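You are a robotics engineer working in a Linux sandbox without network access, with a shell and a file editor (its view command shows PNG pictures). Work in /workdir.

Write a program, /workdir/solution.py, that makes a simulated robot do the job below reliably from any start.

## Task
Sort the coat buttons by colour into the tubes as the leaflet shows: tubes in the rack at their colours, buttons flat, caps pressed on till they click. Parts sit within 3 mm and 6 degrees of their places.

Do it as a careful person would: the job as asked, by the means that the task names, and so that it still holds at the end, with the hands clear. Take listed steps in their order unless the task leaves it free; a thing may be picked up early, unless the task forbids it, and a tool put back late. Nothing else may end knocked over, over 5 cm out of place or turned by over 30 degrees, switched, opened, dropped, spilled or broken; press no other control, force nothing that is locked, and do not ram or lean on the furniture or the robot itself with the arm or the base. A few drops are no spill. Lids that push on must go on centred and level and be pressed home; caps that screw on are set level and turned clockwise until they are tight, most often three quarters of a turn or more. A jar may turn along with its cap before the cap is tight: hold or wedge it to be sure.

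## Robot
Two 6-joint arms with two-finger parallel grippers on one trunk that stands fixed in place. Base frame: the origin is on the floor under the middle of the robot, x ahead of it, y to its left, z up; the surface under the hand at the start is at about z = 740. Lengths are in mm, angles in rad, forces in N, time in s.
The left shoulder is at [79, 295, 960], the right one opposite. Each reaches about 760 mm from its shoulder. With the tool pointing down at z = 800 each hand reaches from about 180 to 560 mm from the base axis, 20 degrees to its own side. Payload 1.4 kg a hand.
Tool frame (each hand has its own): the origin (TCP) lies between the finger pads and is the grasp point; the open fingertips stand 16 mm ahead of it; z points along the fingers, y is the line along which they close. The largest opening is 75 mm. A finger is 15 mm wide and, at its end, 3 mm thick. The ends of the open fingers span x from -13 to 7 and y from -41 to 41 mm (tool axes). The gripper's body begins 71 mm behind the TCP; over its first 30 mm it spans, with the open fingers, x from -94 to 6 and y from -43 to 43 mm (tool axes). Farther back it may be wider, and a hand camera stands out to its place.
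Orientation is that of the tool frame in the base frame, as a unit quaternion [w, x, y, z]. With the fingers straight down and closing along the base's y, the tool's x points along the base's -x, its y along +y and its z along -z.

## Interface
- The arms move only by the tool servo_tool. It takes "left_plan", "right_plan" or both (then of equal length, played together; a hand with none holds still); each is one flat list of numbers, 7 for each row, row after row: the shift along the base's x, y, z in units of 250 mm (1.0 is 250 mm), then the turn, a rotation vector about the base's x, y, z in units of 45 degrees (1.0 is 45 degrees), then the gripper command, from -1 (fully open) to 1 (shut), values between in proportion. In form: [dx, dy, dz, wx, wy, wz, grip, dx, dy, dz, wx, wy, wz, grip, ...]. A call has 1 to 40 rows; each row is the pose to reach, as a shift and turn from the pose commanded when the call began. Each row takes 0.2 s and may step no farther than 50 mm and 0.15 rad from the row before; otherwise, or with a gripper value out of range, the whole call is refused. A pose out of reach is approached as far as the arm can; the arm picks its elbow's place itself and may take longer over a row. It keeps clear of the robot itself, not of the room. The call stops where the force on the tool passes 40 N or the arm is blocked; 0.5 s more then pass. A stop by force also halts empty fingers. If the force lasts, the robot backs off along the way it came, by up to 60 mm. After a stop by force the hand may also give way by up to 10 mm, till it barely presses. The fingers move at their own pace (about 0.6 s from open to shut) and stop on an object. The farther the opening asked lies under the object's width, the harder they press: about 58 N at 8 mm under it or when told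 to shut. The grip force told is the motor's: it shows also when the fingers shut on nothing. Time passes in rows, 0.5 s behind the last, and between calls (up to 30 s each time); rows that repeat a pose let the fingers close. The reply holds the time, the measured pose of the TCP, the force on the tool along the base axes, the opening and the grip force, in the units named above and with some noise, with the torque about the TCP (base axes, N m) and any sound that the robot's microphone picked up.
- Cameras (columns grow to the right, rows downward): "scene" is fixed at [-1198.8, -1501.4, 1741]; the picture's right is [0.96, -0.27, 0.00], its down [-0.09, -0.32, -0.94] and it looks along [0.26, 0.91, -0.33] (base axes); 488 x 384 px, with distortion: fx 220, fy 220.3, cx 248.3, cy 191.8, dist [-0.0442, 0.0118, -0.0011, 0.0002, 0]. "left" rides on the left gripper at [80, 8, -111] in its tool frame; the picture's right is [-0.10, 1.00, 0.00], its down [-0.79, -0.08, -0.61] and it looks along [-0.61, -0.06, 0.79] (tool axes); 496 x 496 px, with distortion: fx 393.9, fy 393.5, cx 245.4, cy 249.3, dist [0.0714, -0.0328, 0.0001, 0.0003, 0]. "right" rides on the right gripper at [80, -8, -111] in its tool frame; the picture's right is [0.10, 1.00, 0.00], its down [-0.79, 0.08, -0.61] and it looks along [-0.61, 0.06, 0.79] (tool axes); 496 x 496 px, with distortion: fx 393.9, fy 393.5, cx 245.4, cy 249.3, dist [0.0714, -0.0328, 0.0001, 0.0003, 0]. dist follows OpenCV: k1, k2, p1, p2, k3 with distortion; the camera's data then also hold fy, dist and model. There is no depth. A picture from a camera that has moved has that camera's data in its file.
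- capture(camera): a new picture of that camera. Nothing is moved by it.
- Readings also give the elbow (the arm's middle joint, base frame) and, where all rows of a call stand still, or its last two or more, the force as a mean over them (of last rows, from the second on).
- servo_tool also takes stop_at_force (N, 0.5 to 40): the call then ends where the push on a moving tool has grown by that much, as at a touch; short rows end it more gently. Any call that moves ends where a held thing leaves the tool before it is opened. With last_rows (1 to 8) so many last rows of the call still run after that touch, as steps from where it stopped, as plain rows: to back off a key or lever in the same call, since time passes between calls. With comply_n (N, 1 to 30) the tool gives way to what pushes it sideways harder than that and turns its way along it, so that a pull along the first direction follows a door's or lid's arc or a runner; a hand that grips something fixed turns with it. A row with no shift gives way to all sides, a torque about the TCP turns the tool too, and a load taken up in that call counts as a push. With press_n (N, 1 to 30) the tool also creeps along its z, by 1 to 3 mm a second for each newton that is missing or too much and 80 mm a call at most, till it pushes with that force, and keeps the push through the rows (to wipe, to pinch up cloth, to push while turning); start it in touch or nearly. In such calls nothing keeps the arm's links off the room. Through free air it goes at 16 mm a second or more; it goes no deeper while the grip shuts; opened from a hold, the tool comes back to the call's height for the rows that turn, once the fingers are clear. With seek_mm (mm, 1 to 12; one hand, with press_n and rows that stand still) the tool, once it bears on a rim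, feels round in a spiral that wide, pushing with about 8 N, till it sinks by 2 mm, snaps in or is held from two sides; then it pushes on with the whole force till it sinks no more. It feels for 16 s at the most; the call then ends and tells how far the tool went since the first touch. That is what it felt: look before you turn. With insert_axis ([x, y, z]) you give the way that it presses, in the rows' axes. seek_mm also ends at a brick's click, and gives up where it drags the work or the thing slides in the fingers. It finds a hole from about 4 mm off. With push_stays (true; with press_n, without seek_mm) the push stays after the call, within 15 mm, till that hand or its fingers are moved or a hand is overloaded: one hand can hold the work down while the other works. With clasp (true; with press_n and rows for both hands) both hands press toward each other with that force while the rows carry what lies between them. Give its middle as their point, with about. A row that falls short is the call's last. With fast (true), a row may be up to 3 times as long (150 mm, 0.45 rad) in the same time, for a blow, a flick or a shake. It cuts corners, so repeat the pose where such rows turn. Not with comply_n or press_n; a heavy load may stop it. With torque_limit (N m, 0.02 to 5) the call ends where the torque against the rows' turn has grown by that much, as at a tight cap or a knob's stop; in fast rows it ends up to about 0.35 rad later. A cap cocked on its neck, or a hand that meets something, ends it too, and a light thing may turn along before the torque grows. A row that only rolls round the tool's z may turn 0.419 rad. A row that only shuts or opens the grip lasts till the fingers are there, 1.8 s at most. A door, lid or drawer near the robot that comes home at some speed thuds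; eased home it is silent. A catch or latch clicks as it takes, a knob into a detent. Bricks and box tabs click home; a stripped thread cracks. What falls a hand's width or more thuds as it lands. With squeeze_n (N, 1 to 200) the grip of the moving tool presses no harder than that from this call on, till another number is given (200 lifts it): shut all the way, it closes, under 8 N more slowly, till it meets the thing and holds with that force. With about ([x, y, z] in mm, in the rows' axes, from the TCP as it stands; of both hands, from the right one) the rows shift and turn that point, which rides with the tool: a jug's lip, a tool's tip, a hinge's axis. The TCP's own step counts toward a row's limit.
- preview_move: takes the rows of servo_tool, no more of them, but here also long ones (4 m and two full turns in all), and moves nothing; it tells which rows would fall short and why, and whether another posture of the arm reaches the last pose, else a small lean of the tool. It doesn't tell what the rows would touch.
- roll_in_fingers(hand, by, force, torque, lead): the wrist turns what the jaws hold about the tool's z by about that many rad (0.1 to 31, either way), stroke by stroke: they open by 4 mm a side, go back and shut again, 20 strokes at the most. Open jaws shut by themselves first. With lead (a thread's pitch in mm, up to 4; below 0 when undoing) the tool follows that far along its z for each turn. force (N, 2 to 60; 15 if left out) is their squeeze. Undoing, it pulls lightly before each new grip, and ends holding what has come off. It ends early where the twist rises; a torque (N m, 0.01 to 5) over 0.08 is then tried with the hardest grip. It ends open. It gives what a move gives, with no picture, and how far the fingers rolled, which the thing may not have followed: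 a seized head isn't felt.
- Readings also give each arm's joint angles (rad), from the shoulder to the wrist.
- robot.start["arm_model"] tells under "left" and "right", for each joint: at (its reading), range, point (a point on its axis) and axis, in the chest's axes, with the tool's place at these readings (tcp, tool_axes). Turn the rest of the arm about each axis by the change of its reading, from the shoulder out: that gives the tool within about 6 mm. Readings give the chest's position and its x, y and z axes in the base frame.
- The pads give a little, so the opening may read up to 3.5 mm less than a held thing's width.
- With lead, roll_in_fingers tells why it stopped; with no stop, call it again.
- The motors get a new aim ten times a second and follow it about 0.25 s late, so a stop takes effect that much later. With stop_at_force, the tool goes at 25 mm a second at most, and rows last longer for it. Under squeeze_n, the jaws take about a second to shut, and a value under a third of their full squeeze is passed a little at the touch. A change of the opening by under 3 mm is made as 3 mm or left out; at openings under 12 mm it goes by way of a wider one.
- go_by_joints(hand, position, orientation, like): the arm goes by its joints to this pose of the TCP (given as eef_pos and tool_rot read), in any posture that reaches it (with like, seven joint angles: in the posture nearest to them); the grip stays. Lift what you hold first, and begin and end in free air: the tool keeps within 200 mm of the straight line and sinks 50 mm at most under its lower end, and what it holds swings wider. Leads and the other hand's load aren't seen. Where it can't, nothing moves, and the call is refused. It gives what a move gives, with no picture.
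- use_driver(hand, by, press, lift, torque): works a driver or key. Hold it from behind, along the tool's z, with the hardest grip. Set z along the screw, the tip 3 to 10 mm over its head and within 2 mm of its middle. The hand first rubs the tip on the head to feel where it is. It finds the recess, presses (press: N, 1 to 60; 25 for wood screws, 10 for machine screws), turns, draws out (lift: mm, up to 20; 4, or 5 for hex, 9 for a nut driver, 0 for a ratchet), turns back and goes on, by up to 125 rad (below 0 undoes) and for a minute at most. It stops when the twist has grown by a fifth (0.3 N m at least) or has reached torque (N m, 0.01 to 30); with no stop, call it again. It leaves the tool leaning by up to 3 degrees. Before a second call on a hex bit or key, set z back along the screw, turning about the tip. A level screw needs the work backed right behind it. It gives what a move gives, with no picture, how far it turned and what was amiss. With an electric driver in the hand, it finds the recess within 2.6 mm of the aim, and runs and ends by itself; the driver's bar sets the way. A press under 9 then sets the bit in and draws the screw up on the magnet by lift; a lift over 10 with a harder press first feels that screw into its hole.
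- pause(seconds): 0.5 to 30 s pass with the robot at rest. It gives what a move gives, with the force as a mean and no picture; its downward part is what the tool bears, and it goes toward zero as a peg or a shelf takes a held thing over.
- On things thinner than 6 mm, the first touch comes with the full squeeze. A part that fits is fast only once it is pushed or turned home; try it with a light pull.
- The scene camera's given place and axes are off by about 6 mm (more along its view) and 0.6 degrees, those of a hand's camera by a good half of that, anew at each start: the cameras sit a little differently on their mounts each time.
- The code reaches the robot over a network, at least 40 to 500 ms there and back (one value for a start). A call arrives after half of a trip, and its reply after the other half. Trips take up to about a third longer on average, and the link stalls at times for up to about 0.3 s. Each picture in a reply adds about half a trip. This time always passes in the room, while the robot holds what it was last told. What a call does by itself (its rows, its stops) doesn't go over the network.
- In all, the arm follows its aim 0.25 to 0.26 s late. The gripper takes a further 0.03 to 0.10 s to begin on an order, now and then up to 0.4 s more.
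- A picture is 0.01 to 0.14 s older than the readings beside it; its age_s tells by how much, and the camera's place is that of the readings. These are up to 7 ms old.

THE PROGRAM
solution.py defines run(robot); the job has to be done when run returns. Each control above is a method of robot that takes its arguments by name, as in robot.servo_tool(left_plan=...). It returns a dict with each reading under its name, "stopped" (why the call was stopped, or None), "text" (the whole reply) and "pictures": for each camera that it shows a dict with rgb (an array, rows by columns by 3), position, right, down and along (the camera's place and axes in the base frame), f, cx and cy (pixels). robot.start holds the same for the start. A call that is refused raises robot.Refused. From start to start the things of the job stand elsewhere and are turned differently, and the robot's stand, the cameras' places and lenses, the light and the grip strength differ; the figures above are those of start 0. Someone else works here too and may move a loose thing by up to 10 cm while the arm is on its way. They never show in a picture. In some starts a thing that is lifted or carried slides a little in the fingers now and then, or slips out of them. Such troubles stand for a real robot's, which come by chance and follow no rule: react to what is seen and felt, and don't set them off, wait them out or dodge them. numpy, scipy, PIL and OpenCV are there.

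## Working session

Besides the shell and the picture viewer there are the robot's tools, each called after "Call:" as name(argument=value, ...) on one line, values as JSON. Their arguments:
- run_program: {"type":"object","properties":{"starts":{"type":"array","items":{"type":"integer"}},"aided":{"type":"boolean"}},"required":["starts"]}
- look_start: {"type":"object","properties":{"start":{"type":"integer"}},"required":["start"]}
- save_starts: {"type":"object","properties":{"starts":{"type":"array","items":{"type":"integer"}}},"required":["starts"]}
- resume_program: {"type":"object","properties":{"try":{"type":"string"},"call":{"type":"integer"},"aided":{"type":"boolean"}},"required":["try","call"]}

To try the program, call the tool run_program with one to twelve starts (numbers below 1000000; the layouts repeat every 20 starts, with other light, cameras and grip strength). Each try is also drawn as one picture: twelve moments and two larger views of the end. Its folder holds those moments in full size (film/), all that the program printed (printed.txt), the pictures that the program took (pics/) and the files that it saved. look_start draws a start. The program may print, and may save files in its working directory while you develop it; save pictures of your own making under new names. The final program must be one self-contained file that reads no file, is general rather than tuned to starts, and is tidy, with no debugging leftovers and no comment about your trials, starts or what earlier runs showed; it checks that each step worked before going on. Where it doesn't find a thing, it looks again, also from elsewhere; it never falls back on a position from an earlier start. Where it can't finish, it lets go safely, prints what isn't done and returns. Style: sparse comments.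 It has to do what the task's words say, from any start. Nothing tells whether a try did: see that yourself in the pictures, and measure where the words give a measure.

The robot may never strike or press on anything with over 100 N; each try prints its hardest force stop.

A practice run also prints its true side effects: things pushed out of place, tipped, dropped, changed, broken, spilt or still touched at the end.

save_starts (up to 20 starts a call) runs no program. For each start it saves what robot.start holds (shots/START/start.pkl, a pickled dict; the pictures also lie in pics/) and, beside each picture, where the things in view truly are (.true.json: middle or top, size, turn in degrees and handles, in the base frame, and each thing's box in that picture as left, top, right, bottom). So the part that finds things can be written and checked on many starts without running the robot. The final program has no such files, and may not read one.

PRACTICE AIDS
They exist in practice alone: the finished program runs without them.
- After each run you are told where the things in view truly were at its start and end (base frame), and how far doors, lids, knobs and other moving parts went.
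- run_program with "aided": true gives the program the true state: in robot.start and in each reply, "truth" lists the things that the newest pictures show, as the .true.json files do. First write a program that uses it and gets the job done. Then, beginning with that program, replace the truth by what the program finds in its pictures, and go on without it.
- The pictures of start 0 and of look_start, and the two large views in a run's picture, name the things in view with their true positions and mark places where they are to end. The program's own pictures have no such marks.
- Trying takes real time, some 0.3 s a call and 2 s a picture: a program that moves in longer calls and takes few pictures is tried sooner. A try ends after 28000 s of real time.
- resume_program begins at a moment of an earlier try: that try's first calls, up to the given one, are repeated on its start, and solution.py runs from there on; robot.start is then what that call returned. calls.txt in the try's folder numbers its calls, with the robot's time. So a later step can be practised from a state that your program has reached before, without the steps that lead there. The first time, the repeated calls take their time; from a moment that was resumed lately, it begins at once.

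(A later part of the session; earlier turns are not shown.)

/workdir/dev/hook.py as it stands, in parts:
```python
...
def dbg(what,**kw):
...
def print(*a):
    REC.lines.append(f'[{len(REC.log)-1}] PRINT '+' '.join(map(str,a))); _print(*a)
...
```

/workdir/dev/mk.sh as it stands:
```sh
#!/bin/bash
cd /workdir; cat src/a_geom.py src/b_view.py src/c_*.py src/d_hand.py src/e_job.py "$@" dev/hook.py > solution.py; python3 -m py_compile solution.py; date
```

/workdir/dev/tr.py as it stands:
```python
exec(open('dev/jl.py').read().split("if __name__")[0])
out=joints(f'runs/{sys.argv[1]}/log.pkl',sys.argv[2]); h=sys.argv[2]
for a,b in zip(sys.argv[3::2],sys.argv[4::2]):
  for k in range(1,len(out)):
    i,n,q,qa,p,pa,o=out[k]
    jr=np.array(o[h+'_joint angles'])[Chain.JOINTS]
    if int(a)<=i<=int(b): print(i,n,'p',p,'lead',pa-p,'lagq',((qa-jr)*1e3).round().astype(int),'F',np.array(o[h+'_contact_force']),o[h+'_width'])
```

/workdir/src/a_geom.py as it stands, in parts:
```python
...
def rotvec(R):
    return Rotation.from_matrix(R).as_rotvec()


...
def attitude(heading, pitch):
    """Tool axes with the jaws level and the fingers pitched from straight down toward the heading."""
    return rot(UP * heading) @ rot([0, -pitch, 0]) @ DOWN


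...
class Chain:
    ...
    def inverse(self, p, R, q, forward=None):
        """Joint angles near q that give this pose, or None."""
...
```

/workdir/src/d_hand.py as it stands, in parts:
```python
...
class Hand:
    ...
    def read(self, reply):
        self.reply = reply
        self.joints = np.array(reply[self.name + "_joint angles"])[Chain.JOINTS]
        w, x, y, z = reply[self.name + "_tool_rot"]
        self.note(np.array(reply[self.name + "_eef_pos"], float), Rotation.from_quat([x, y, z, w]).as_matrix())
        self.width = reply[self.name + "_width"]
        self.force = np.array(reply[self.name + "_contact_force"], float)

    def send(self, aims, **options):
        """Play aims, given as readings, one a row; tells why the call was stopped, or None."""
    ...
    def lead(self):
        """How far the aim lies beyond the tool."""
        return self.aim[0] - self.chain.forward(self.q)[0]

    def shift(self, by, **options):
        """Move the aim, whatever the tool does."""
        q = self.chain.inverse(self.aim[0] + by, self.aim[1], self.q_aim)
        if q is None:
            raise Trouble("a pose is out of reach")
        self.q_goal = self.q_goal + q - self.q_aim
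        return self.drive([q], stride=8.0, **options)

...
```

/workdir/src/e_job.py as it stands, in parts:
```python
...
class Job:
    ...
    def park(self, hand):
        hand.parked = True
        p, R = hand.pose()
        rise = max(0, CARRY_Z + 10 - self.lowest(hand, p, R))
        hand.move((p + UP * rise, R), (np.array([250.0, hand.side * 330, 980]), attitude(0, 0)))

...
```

View /workdir/start0/pics/000_right.png

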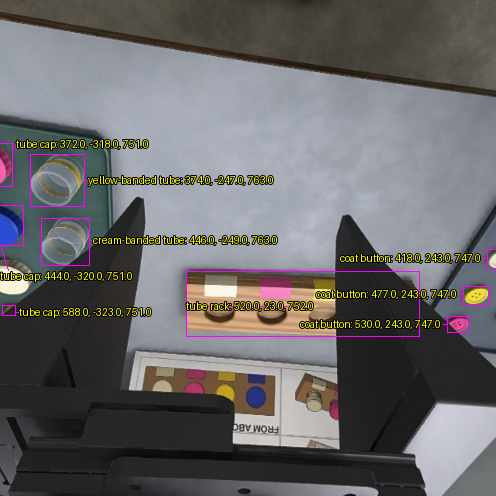

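```bash
cd /workdir && python3 - <<'E'
import pickle
log,notes=pickle.load(open('runs/012_start8/log.pkl','rb'))
n=0
for i,(name,kw,o) in enumerate(log):
    if 'out of reach' in o.get('text',''):
        print(i,name,[k for k in o.keys()]); print(o['text']); n+=1
        if n>1: break
print([i for i,(name,kw,o) in enumerate(log) if 'out of reach' in o.get('text','')])
print(log[645][2]['text'])
print(log[-1][2].get('truth'))
E
cat runs/012_start8/printed.txt | tail -30; cat shots/0/pics/*right*.true.json 2>/dev/null | head -c 1500; ls shots | head -30
```

```text
242 servo_tool ['stopped', 'text', 't', 'left_eef_pos', 'left_tool_rot', 'left_contact_force', 'left_wrist_torque', 'left_width', 'left_gripper_force', 'left_joint angles', 'left_elbow', 'left hand out of reach, approached as far as the arm can', 'right_eef_pos', 'right_tool_rot', 'right_contact_force', 'right_wrist_torque', 'right_width', 'right_gripper_force', 'right_joint angles', 'right_elbow', "left joints allow a turn about the tool's z of", 'chest position', 'chest axes', 'truth', 'pictures']
t: 299.2
left_eef_pos: [257.6, 228.3, 772.5]
left_tool_rot: [0.079, 0.171, 0.982, -0.031]
left_contact_force: [-0.9, 0.6, 0.6]
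left_wrist_torque: [0.03, 0.04, -0.01]
left_width: 44.6
left_gripper_force: 0.1
left_joint angles: [0.323, 0.171, 0.0, 2.58, 0.225, 1.534, -0.019]
left_elbow: [121.1, 279.0, 1220.1]
left hand out of reach, approached as far as the arm can: row 1 (row 1: the arm would meet the robot's body; short by 7.0 mm and 0.017 rad)
right_eef_pos: [230.2, -328.2, 980.3]
right_tool_rot: [-0.047, 0.034, 0.998, 0.006]
right_contact_force: [0.8, 1.6, 0.3]
right_wrist_torque: [-0.02, -0.04, -0.01]
right_width: 50.0
right_gripper_force: 0.0
right_joint angles: [-0.147, -0.126, 0.0, 1.963, 1.4, 1.569, -0.077]
right_elbow: [47.0, -298.1, 1222.0]
left joints allow a turn about the tool's z of: [1.571, -2.269]
chest position: [-0.0, -0.0, 960.1]
chest axes: [[1.0, 0.0, 0.0], [0.0, 1.0, 0.0], [0.0, 0.0, 1.0]]
243 servo_tool ['stopped', 'text', 't', 'left_eef_pos', 'left_tool_rot', 'left_contact_force', 'left_wrist_torque', 'left_width', 'left_gripper_force', 'left_joint angles', 'left_elbow', 'left hand out of reach, approached as far as the arm can', 'right_eef_pos', 'right_tool_rot', 'right_contact_force', 'right_wrist_torque', 'right_width', 'right_gripper_force', 'right_joint angles', 'right_elbow', "left joints allow a turn about the tool's z of", 'chest position', 'chest axes', 'truth', 'pictures']
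t: 300.1
left_eef_pos: [257.6, 228.2, 772.5]
left_tool_rot: [0.079, 0.171, 0.982, -0.031]
left_contact_force: [-0.5, 1.0, 1.5]
left_wrist_torque: [0.04, -0.01, 0.0]
left_width: 44.6
left_gripper_force: 0.1
left_joint angles: [0.323, 0.171, 0.0, 2.58, 0.225, 1.534, -0.019]
left_elbow: [121.1, 279.0, 1220.1]
left hand out of reach, approached as far as the arm can: row 1 (row 1: the arm would meet the robot's body; short by 4.0 mm and 0.0 rad)
right_eef_pos: [230.2, -328.2, 980.3]
right_tool_rot: [-0.047, 0.034, 0.998, 0.006]
right_contact_force: [0.5, 0.4, -0.9]
right_wrist_torque: [0.01, -0.02, -0.01]
right_width: 50.0
right_gripper_force: 0.1
right_joint angles: [-0.147, -0.126, 0.0, 1.963, 1.4, 1.569, -0.077]
right_elbow: [47.0, -298.1, 1222.0]
left joints allow a turn about the tool's z of: [1.571, -2.269]
chest position: [-0.0, -0.0, 960.1]
chest axes: [[1.0, 0.0, 0.0], [0.0, 1.0, 0.0], [0.0, 0.0, 1.0]]
[242, 243, 244, 270, 271, 272, 274, 278, 349, 355, 363, 367, 385, 391, 395, 401, 407, 409, 415, 417, 419, 421, 425, 429, 433, 435, 439, 461, 469]
t: 827.7
left_eef_pos: [257.9, 315.3, 970.9]
left_tool_rot: [0.025, 0.014, 0.999, -0.02]
left_contact_force: [0.7, 0.2, -0.1]
left_wrist_torque: [0.05, 0.0, 0.04]
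left_width: 42.5
left_gripper_force: 0.3
left_joint angles: [-0.089, -0.157, 0.0, 1.998, 1.253, 1.527, -0.117]
left_elbow: [39.2, 298.2, 1221.0]
right_eef_pos: [443.8, -25.2, 799.2]
right_tool_rot: [0.046, -0.285, 0.957, 0.019]
right_contact_force: [0.6, -0.5, 12.1]
right_wrist_torque: [-0.03, 0.04, -0.01]
right_width: 42.1
right_gripper_force: 19.7
right_joint angles: [0.616, 1.025, 0.0, 1.004, 1.014, 1.566, 0.038]
right_elbow: [260.0, -157.9, 1097.0]
right joints allow a turn about the tool's z of: [2.094, -2.094]
chest position: [-0.2, -0.0, 960.1]
chest axes: [[1.0, 0.0, 0.0002], [0.0, 1.0, 0.0], [-0.0002, 0.0, 1.0]]
stops so far: 1, the hardest at 49 N
[{'name': 'tube rack', 'centre': [345.0, 13.0, 752.0], 'size': [280.0, 80.0, 24.0], 'yaw': 171.0, 'tilt': 0, 'foot_top_z': [740.0, 764.0]}, {'name': 'blue-banded tube', 'centre': [443.0, -9.0, 771.0], 'size': [36.0, 36.0, 38.0], 'yaw': -61.0, 'tilt': 0, 'foot_top_z': [752.0, 790.0]}, {'name': 'coat button', 'centre': [443.0, -8.0, 765.0], 'size': [28.0, 28.0, 6.0], 'yaw': -84.0, 'tilt': 0, 'foot_top_z': [762.0, 768.0]}, {'name': 'coat button', 'centre': [443.0, -8.0, 759.0], 'size': [28.0, 28.0, 6.0], 'yaw': -121.0, 'tilt': 0, 'foot_top_z': [756.0, 762.0]}, {'name': 'yellow-banded tube', 'centre': [381.0, 11.0, 779.0], 'size': [36.0, 36.0, 38.0], 'yaw': -49.0, 'tilt': 45, 'foot_top_z': [748.0, 811.0]}, {'name': 'coat button', 'centre': [376.0, 198.0, 747.0], 'size': [28.0, 28.0, 6.0], 'yaw': -13.0, 'tilt': 0, 'foot_top_z': [744.0, 750.0]}, {'name': 'pink-banded tube', 'centre': [312.0, 12.0, 771.0], 'size': [36.0, 36.0, 38.0], 'yaw': -47.0, 'tilt': 0, 'foot_top_z': [752.0, 790.0]}, {'name': 'coat button', 'centre': [345.0, 260.0, 747.0], 'size': [28.0, 28.0, 6.0], 'yaw': -47.0, 'tilt': 0, 'foot_top_z': [744.0, 750.0]},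 {'name': 'cream-banded tube', 'centre': [247.0, 22.0, 771.0], 'size': [36.0, 36.0, 38.0], 'yaw': -43.0, 'tilt': 0, 'foot_top_z': [752.0, 790.0]}, {'name': 'coat button', 'centre': [247.0, 23.0, 765.0], 'size': [28.0, 28.0, 6.0], 'yaw': -137.0, 'tilt': 0, 'foot_top_z': [762.0, 768.0]}, {'name': 'coat button', 'centre': [246.0, 23.0, 759.0], 'size': [28.0, 28.0, 6.0], 'yaw': -141.0, 'tilt': 180, 'foot_top_z': [756.0, 762.0]}, {'name': 'tube cap', 'centre': [443.0, -9.0, 789.0], 'size': [43.0, 43.0, 15.0], 'yaw': -51.0, 'tilt': 0, 'foot_top_z': [781.0, 796.0]}, {'name': 'tube cap', 'centre': [368.0, -17.0, 803.0], 'size': [43.0, 43.0, 15.0], 'yaw': -47.0, 'tilt': 3, 'foot_top_z': [795.0, 812.0]}, {'name': 'tube cap', 'centre': [334.0, -264.0, 751.0], 'size': [43.0, 43.0, 15.0], 'yaw': -82.0, 'tilt': 0, 'foot_top_z': [744.0, 759.0]}, {'name': 'tube cap', 'centre': [477.0, -244.0, 751.0], 'size': [43.0, 43.0, 15.0], 'yaw': -82.0, 'tilt': 0, 'foot_top_z': [744.0, 759.0]}, {'name': 'tube tray', 'centre': [436.0, -214.0, 746.0], 'size': [160.0, 300.0, 12.0], 'yaw': -82.0, 'tilt': 0, 'foot_top_z': [740.0, 752.0]}]
TROUBLE the blue button is not where it was
TROUBLE the blue button is not where it was
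TROUBLE the blue button is not where it was
TROUBLE the yellow button was missed
TROUBLE the yellow button was missed
TROUBLE the yellow button is not where it was
TROUBLE the yellow button is not where it was
TROUBLE the yellow button is not where it was
TROUBLE the yellow button is not where it was
TROUBLE the yellow button is not where it was
TROUBLE the yellow button is not where it was
TROUBLE the yellow button is not where it was
TROUBLE the pink button is not where it was
TROUBLE the pink button is not where it was
TROUBLE the pink button is not where it was
TROUBLE the pink button is not where it was
TROUBLE the pink button is not where it was
TROUBLE the pink button is not where it was
TROUBLE the pink button is not where it was
TROUBLE no loose pink button is to be seen
TROUBLE the left arm was stopped: stopped in row 5 (left hand): the force on the tool passed its limit at 49 N (the readings are from after the stop); the commanded pose is now the measured one
TROUBLE the blue cap is not where it was
TROUBLE the rack is not where it was
{"time_s": 0.0, "things": [{"name": "tube rack", "centre": [520.0, 23.0, 752.0], "size": [280.0, 80.0, 24.0], "yaw": -86.0, "tilt": 0, "foot_top_z": [740.0, 764.0], "box": [186, 271, 419, 336]}, {"name": "coat button", "centre": [419.0, 356.0, 747.0], "size": [28.0, 28.0, 6.0], "yaw": -37.0, "tilt": 0, "foot_top_z": [744.0, 750.0]}, {"name": "coat button", "centre": [505.0, 300.0, 747.0], "size": [28.0, 28.0, 6.0], "yaw": -88.0, "tilt": 0, "foot_top_z": [744.0, 750.0]}, {"name": "coat button", "centre": [359.0, 248.0, 747.0], "size": [28.0, 28.0, 6.0], "yaw": -89.0, "tilt": 0, "foot_top_z": [744.0, 750.0]}, {"name": "yellow-banded tube", "centre": [374.0, -247.0, 763.0], "size": [36.0, 36.0, 38.0], "yaw": -91.0, "tilt": 0, "foot_top_z":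 [744.0, 782.0], "box": [30, 154, 84, 206]}, {"name": "coat button", "centre": [389.0, 301.0, 747.0], "size": [28.0, 28.0, 6.0], "yaw": -50.0, "tilt": 0, "foot_top_z": [744.0, 750.0]}, {"name": "coat button", "centre": [477.0, 243.0, 747.0], "size": [28.0, 28.0, 6.0], "yaw": -10.0, "tilt": 0, "foot_top_z": [744.0, 750.0], "box": [463, 286, 488, 304]}, {"name": "coat button", "centre": [365.0, 359.0, 747.0], "size": [28.0, 28.0, 6.0], "yaw": -36.0, "tilt": 0, "foot_top_z": [744.0, 750.0]}, {"name": "coat button", "centre": [446.0, 302.0, 747.0], "size": [28.0, 28.0, 6.0], "yaw": -46.0, "tilt": 0, "foot_top_z": [744.0, 750.0]}, {"name": "coat button", "centre": [530.0, 243.0, 747.0], "size": [28.0, 28.0, 6.0], "yaw": -47.0, "tilt": 0, "foot_top_z0
1
10
11
12
13
14
15
16
17
18
19
2
3
4
5
6
7
8
9
```

View /workdir/runs/012_start8/film.png

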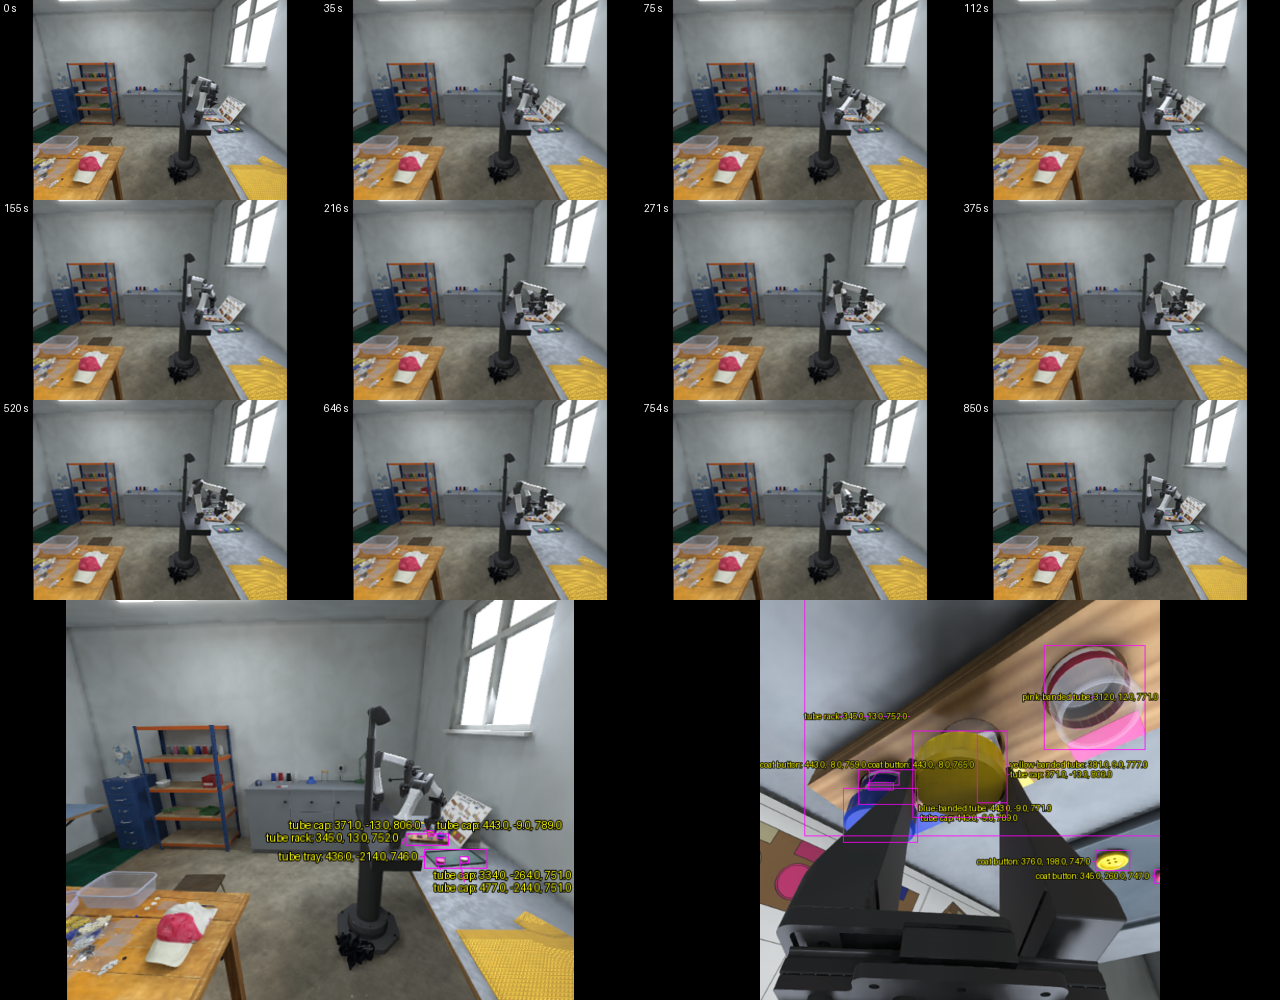

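```bash
cd /workdir && python3 - <<'E'
import pickle
log,notes=pickle.load(open('runs/012_start8/log.pkl','rb'))
last=None
for i,(name,kw,o) in enumerate(log):
    for t in o.get('truth') or []:
        if t['name'].startswith('yellow-b'):
            s=(t['centre'],t['tilt'])
            if s!=last: print(i,name,s)
            last=s
E
python3 dev/tr.py 012_start8 right 645 660; sed -n 1,40p runs/012_start8/calls.txt | cut -c1-160; cat dev/jl.py
```

```text
0 start ([324.0, -194.0, 763.0], 0)
78 servo_tool ([379.0, -3.0, 833.0], 1)
80 servo_tool ([374.0, -7.0, 802.0], 1)
81 servo_tool ([374.0, -6.0, 791.0], 0)
83 servo_tool ([376.0, -4.0, 782.0], 0)
84 servo_tool ([375.0, -3.0, 782.0], 0)
86 servo_tool ([376.0, -2.0, 783.0], 0)
87 servo_tool ([377.0, -1.0, 784.0], 0)
88 servo_tool ([378.0, 0.0, 786.0], 1)
89 servo_tool ([377.0, -2.0, 787.0], 0)
90 servo_tool ([376.0, -3.0, 784.0], 0)
91 servo_tool ([376.0, -3.0, 781.0], 0)
92 servo_tool ([377.0, -3.0, 771.0], 0)
659 servo_tool ([379.0, 9.0, 778.0], 33)
660 capture ([381.0, 11.0, 779.0], 45)
645 1 p [443.8 -25.2 799.2] lead [ -2.7  -2.1 -35.5] lagq [  0  58  35 -73   1   0] F [ 0.6 -0.5 12.1] 42.1
646 3 p [445.1 -25.2 801.4] lead [-1.3 -0.  -2.2] lagq [ 2  2  6 -5 -2  0] F [2.5 1.4 0.4] 42.1
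647 3 p [445.5 -25.1 801.1] lead [-1.7 -0.1 -1.9] lagq [ 2 -1 11 -7  0  0] F [-4.2 -2.6 -0.3] 57.2
648 1 p [446.4 -25.3 801.1] lead [-0.9  0.2 -0. ] lagq [ 1  2 -3  4  1  1] F [-4.1 -2.3 -0.1] 57.2
649 2 p [444.7 -26.  832.4] lead [-2.2 -1.1  8.5] lagq [  2 -19   4  16   4   2] F [-1.  -1.4  0. ] 57.2
651 10 p [ 554.6 -234.7  822.1] lead [-6.7 -3.3 -4.9] lagq [ -4 -11  42  -9  -1  -7] F [3.1 1.  1.8] 60.1
653 6 p [ 542.6 -237.3  781.4] lead [-3.1 -2.5 -7. ] lagq [-4 17 -4  6  2 -2] F [-6.   0.8  1.3] 60.1
655 3 p [ 549.6 -235.4  780.7] lead [ 0.8 -2.6 -1.3] lagq [ -5  -5  15 -16   0   1] F [-4.2 -0.7 -0.2] 60.1
656 2 p [ 554.7 -234.8  775.2] lead [-6.3 -3.2 -9.3] lagq [-5 15 13  2  1  3] F [-0.4  0.2  1.8] 60.1
657 2 p [ 550.2 -236.2  763.3] lead [-5.5 -2.2 -6. ] lagq [-4  5 17 -1  1  4] F [-3.2  0.   1. ] 60.1
658 6 p [ 549.6 -235.8  760.4] lead [-4.9 -2.6 -3.1] lagq [-4 -4 21 -3 -1  4] F [-3.9  0.   1.1] 42.1
659 11 p [369.8 -28.7 813.6] lead [ 7.7 10.7 14.5] lagq [  7 -12 -45  14   2  12] F [-3.3 -4.2 -1. ] 42.1
1 1.6 s servo_tool
2 4.2 s servo_tool
3 6.7 s servo_tool
4 6.9 s capture
5 9.1 s servo_tool
6 9.3 s capture
7 11.9 s servo_tool
8 12.1 s capture
9 14.5 s servo_tool
10 14.7 s capture
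11 18.5 s servo_tool
12 18.7 s capture
13 21.2 s servo_tool
14 21.4 s capture
15 24.5 s servo_tool
16 27.1 s servo_tool
17 27.3 s capture
18 29.5 s servo_tool
19 29.7 s capture
20 32.1 s servo_tool
21 32.3 s capture
22 34.8 s servo_tool
23 35.0 s capture
24 38.6 s servo_tool
25 38.9 s capture
26 41.5 s servo_tool
27 41.6 s capture
28 44.8 s servo_tool
29 45.0 s capture
30 47.1 s servo_tool
31 47.3 s capture
32 49.5 s servo_tool
33 49.7 s capture
34 51.8 s servo_tool
35 52.0 s capture
36 56.1 s servo_tool
37 56.4 s capture
38 57.8 s servo_tool
39 58.9 s servo_tool
40 59.8 s servo_tool
import sys,pickle,numpy as np
sys.path.insert(0,'/workdir')
exec(open('/workdir/src/a_geom.py').read())
np.set_printoptions(suppress=True,precision=1,linewidth=200)
def joints(path,hand):
    L=pickle.load(open(path,'rb')); log=L[0] if isinstance(L,tuple) else L
    st=log[0][2]; ch=Chain(st['arm_model'][hand],np.array(st['chest position'],float))
    aim=(ch.tcp,ch.tool); q=ch.rest; out=[]
    for i,(n,kw,o) in enumerate(log):
        if n!='servo_tool' or hand+'_plan' not in kw: continue
        rows=np.array(kw[hand+'_plan']).reshape(-1,7); r=rows[-1]
        aim=(aim[0]+r[:3]*250,rot(r[3:6]*np.pi/4)@aim[1])
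        w,x,y,z=o[hand+'_tool_rot']; p=np.array(o[hand+'_eef_pos']); R=Rotation.from_quat([x,y,z,w]).as_matrix()
        q=ch.inverse(p,R,np.array(o[hand+'_joint angles'])[Chain.JOINTS]); qa=ch.inverse(*aim,q)
        out.append((i,len(rows),q,qa,p,aim[0],o))
        if o['stopped']: aim=(p,R)
    return out
if __name__=='__main__':
    out=joints(sys.argv[1],sys.argv[2]); a,b=int(sys.argv[3]),int(sys.argv[4])
    for k in range(1,len(out)):
        i,n,q,qa,p,pa,o=out[k]
        if a<=i<=b: print(i,n,'dcmd',(qa-out[k-1][3])*1e3,'dq',(q-out[k-1][2])*1e3,'lag',(qa-q)*1e3)
```

```bash
cd /workdir && cat > dev/e4.py <<'E'

def run(robot):
    job=Job(robot); h=job.left
    for hand in job.hands: job.park(hand)
    res=[]
    def prev(h,poses):
        p0,R0=h.aim
        plan=[float(v) for p,R in poses for v in (*(p-p0)/250,*rotvec(R@R0.T)/(np.pi/4),-1)]
        return robot.preview_move(**{h.name+'_plan':plan})
    first=True
    for z in (745,765):
      for b in (-70,-50,-30,-10,10,30):
        for pitch in (0,10,20,30,40):
            for sw in (0,.5,-.5,1.,-1.):
                bb=np.radians(b); d=np.array([np.cos(bb),np.sin(bb),0]); R=attitude(bb+sw,np.radians(pitch))
                rs=np.arange(380,140,-6.)[:40]
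                o=prev(h,[(np.r_[(h.chain.shoulder+d*r)[:2],z],R) for r in rs])
                res.append((z,b,pitch,sw,rs,{k:v for k,v in o.items() if k not in('truth','pictures')}))
                if first: dbg('print',text=str(res[-1][-1])); first=False
    import pickle; pickle.dump(res,open('prev.pkl','wb'))
    # resync
    p,R=np.array([300.,250,900]),attitude(-.2,.2)
    x,y,z,w=Rotation.from_matrix(R).as_quat()
    o=robot.go_by_joints(hand='left',position=list(p),orientation=[w,x,y,z],like=list(h.reply['left_joint angles']))
    dbg('print',text=o['text'])
    h.read(o); h.aim=p,R; h.q_aim=h.q_goal=h.chain.inverse(p,R,h.q)
    for k in range(3):
        h.send([h.aim]*2); dbg('print',text=f'{h.lead()}')
    for d in ([10,0,0],[-20,0,0],[10,0,0],[0,0,10],[0,0,-20],[0,0,10]):
        h.shift(np.array(d,float)); dbg('print',text=f'{d} {h.lead()}')
    o=robot.go_by_joints(hand='left',position=list(p),orientation=[w,x,y,z],like=list(h.reply['left_joint angles']))
    h.read(o); dbg('print',text=f'{h.lead()} t {o["t"]}')
E
dev/mk.sh dev/e4.py
```

```text
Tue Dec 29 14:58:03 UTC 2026
```

Call:
run_program(starts=[8], aided=true)

```text
start 8: the program ran to its end; ended at 79 s after 313 calls; force stops 0; side effects: none; picture: runs/013_start8/film.png
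truly, at the start (base frame, mm): tube rack middle [345.0, 8.0, 752.0], turned 170.0 degrees; blue-banded tube middle [466.0, -173.0, 763.0], turned -82.0 degrees; coat button middle [323.0, 337.0, 747.0], turned -37.0 degrees; coat button middle [410.0, 282.0, 747.0], turned -88.0 degrees; yellow-banded tube middle [324.0, -194.0, 763.0], turned -82.0 degrees; coat button middle [443.0, 338.0, 747.0], turned -45.0 degrees; coat button middle [294.0, 282.0, 747.0], turned -50.0 degrees; coat button middle [382.0, 224.0, 747.0], turned -9.0 degrees; coat button middle [351.0, 283.0, 747.0], turned -45.0 degrees; coat button middle [435.0, 225.0, 747.0], turned -47.0 degrees; cream-banded tube middle [395.0, -184.0, 763.0], turned -82.0 degrees; coat button middle [385.0, 338.0, 747.0], turned -69.0 degrees; coat button middle [323.0, 224.0, 747.0], turned -91.0 degrees; tube cap middle [405.0, -254.0, 751.0], turned -82.0 degrees; tube cap middle [548.0, -233.0, 751.0], turned -82.0 degrees; tube cap middle [334.0, -264.0, 751.0], turned -82.0 degrees
truly, at the end (base frame, mm): tube rack middle [345.0, 8.0, 752.0], turned 170.0 degrees; blue-banded tube middle [466.0, -173.0, 763.0], turned -82.0 degrees; coat button middle [323.0, 337.0, 747.0], turned -37.0 degrees; coat button middle [410.0, 282.0, 747.0], turned -88.0 degrees; yellow-banded tube middle [324.0, -194.0, 763.0], turned -82.0 degrees; coat button middle [443.0, 338.0, 747.0], turned -45.0 degrees; coat button middle [294.0, 282.0, 747.0], turned -50.0 degrees; coat button middle [382.0, 224.0, 747.0], turned -9.0 degrees; coat button middle [351.0, 283.0, 747.0], turned -45.0 degrees; coat button middle [435.0, 225.0, 747.0], turned -47.0 degrees; cream-banded tube middle [395.0, -184.0, 763.0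], turned -82.0 degrees; coat button middle [385.0, 338.0, 747.0], turned -69.0 degrees; coat button middle [323.0, 224.0, 747.0], turned -91.0 degrees; tube cap middle [405.0, -254.0, 751.0], turned -82.0 degrees; tube cap middle [548.0, -233.0, 751.0], turned -82.0 degrees; tube cap middle [334.0, -264.0, 751.0], turned -82.0 degrees
```

```bash
cd /workdir && cat runs/013_start8/dbg.txt | cut -c1-1500; python3 - <<'E'
import pickle
res=pickle.load(open('runs/013_start8/prev.pkl','rb'))
print(res[60][:4],res[60][5]['text'][:900])
print(res[110][:4],res[110][5]['text'][:900])
E
```

```text
[3] {'stopped': None, 'text': "left hand would fall short: row 1, 2, 3, 4, 5, 6, 7, 8, 9, 10, 11, 12, 13, 14, 15, 16, 17, 18, 19, 20, 21, 22, 23, 24, 25, 26, 27, 28, 29, 30, 31, 32, 33, 34, 35, 36, 37, 38, 39, 40 (row 1: the arm would meet the robot's body; short by 143.0 mm and 0.384 rad; no clear posture reaches the last pose from here)", 'left hand would fall short': "row 1, 2, 3, 4, 5, 6, 7, 8, 9, 10, 11, 12, 13, 14, 15, 16, 17, 18, 19, 20, 21, 22, 23, 24, 25, 26, 27, 28, 29, 30, 31, 32, 33, 34, 35, 36, 37, 38, 39, 40 (row 1: the arm would meet the robot's body; short by 143.0 mm and 0.384 rad; no clear posture reaches the last pose from here)"}
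[303] t: 67.6
left_eef_pos: [302.3, 249.2, 904.5]
left_tool_rot: [0.106, 0.1, 0.989, -0.011]
left_contact_force: [0.7, 0.1, 2.1]
left_wrist_torque: [0.03, 0.09, -0.04]
left_width: 74.9
left_gripper_force: 0.1
left_joint angles: [0.206, -0.08, 0.0, 2.19, 0.819, 1.571, 0.003]
left_elbow: [59.0, 299.9, 1223.2]
right_eef_pos: [256.4, -330.4, 976.2]
right_tool_rot: [0.002, 0.004, 1.0, -0.005]
right_contact_force: [0.4, 0.4, -0.8]
right_wrist_torque: [-0.07, -0.05, -0.05]
right_width: 74.9
right_gripper_force: 0.2
right_joint angles: [-0.119, -0.12, 0.0, 1.953, 1.302, 1.581, -0.112]
right_elbow: [49.1, -298.9, 1222.1]
chest position: [-0.0, -0.0, 960.1]
chest axes: [[1.0, 0.0, 0.0], [0.0, 1.0, 0.0], [0.0, 0.0, 1.0]]
[304] [-1.3  0.5 -3.9]
[305] [-1.3  0.5 -3.8]
[306] [-1.2  0.5 -3.7]
[307] [10, 0, 0] [5.9 0.5 1.0]
[308] [-20, 0, 0] [-3.3 -0.2 -1.1]
[309] [10, 0, 0] [ 4.7 -1.2  1.5]
[310] [0, 0, 10] [1.9 0.1 4.2]
[311] [0, 0, -20] [-0.8  0.0 -4.3]
[312] [0, 0, 10] [ 2.6 -0.4  3.8]
[313] [2.7 0.1 3.6] t 79.0
(745, -30, 20, 0) left hand would fall short: row 23, 24, 25, 26, 27, 28, 29, 30, 31, 32, 33, 34, 35, 36, 37, 38, 39, 40 (row 23: the arm would meet the robot's body; short by 10.0 mm and 0.0 rad; no clear posture reaches the last pose from here)
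(745, 10, 20, 0) left hand would fall short: row 25, 26, 27, 28, 29, 30, 31, 32, 33, 34, 35, 36, 37, 38, 39, 40 (row 25: the arm would meet the robot's body; short by 9.0 mm and 0.0 rad; no clear posture reaches the last pose from here; it does with the tool turned by [-0.087, 0.524, 0.0] rad about the base axes)
```

```bash
cd /workdir && cat > dev/t16.py <<'E'
exec(open('dev/lib.py').read())
import re
res=pickle.load(open('runs/013_start8/prev.pkl','rb'))
T={}
for z,b,pitch,sw,rs,o in res:
    m=re.search(r'short: row ([\d, ]+) \((.*)',o['text'])
    if not m: T[z,b,pitch,sw]='ok'; continue
    rows=[int(x) for x in m.group(1).split(',')]
    good=[r for k,r in enumerate(rs) if k+1 not in rows]
    T[z,b,pitch,sw]=(f'{max(good):.0f}-{min(good):.0f}' if good else 'none')+('b' if 'body' in m.group(2) else 'j')
for z in (745,765):
  for b in (-70,-50,-30,-10,10,30):
    if z==765 and b not in(-50,-10): continue
    for pitch in (0,10,20,30,40): print(z,b,pitch,[T[z,b,pitch,sw] for sw in (0,.5,-.5,1.,-1.)])
E
python3 dev/t16.py
```

```text
745 -70 0 ['noneb', 'noneb', 'noneb', 'noneb', 'noneb']
745 -70 10 ['noneb', 'noneb', 'noneb', 'noneb', 'noneb']
745 -70 20 ['noneb', 'noneb', 'noneb', 'noneb', 'noneb']
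745 -70 30 ['noneb', 'noneb', 'noneb', 'noneb', 'noneb']
745 -70 40 ['noneb', 'noneb', 'noneb', 'noneb', 'noneb']
745 -50 0 ['380-254b', '380-296b', '380-260b', '380-308b', '380-296b']
745 -50 10 ['380-284b', '380-338b', '380-260b', '380-350b', '380-290b']
745 -50 20 ['380-302b', '380-362b', '380-266b', '380-374b', '380-284b']
745 -50 30 ['380-314b', 'noneb', '380-266b', 'noneb', '380-278b']
745 -50 40 ['380-320b', 'noneb', '380-272b', 'noneb', '380-272b']
745 -30 0 ['380-212b', '380-230b', '380-188b', '380-224b', '380-194b']
745 -30 10 ['380-242b', '380-260b', '380-194b', '380-254b', '380-194b']
745 -30 20 ['380-254b', '380-278b', '380-200b', '380-272b', '380-194b']
745 -30 30 ['380-272b', '380-296b', '380-206b', '380-284b', '380-194b']
745 -30 40 ['380-272b', '380-296b', '380-212b', '380-284b', '380-194b']
745 -10 0 ['380-200b', '380-200b', '380-182b', '380-182b', '380-164b']
745 -10 10 ['380-230b', '380-224b', '380-200b', '380-200b', '380-170b']
745 -10 20 ['380-242b', '380-242b', '380-212b', '380-212b', '380-176b']
745 -10 30 ['380-254b', '380-254b', '380-224b', '380-224b', '380-176b']
745 -10 40 ['380-260b', '380-260b', '380-230b', '380-224b', '380-176b']
745 10 0 ['380-200b', '380-188b', '380-194b', '380-164b', '380-170b']
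745 10 10 ['380-230b', '380-212b', '380-224b', '380-170b', '380-188b']
745 10 20 ['380-242b', '380-224b', '380-236b', '380-176b', '380-200b']
745 10 30 ['380-254b', '380-236b', '380-248b', '380-182b', '380-200b']
745 10 40 ['380-260b', '380-236b', '380-254b', '380-182b', '380-194b']
745 30 0 ['380-218b', '380-194b', '380-230b', '380-194b', '380-200b']
745 30 10 ['380-248b', '380-212b', '380-260b', '380-194b', '380-194b']
745 30 20 ['380-266b', '380-224b', '380-272b', '380-194b', '380-194b']
745 30 30 ['380-278b', '380-230b', '380-284b', '380-194b', '380-194b']
745 30 40 ['380-284b', '380-230b', '380-284b', '380-194b', '380-200b']
765 -50 0 ['380-242b', '380-206b', '380-260b', '380-182b', '380-296b']
765 -50 10 ['380-272b', '380-320b', '380-260b', '380-332b', '380-290b']
765 -50 20 ['380-296b', '380-362b', '380-266b', '380-374b', '380-284b']
765 -50 30 ['380-314b', 'noneb', '380-266b', 'noneb', '380-278b']
765 -50 40 ['380-320b', 'noneb', '380-272b', 'noneb', '380-266b']
765 -10 0 ['ok', 'ok', '380-152b', '380-152b', '380-164b']
765 -10 10 ['380-218b', '380-212b', '380-194b', '380-194b', '380-170b']
765 -10 20 ['380-242b', '380-242b', '380-212b', '380-212b', '380-176b']
765 -10 30 ['380-254b', '380-254b', '380-224b', '380-224b', '380-176b']
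765 -10 40 ['380-260b', '380-260b', '380-230b', '380-230b', '380-182b']
```

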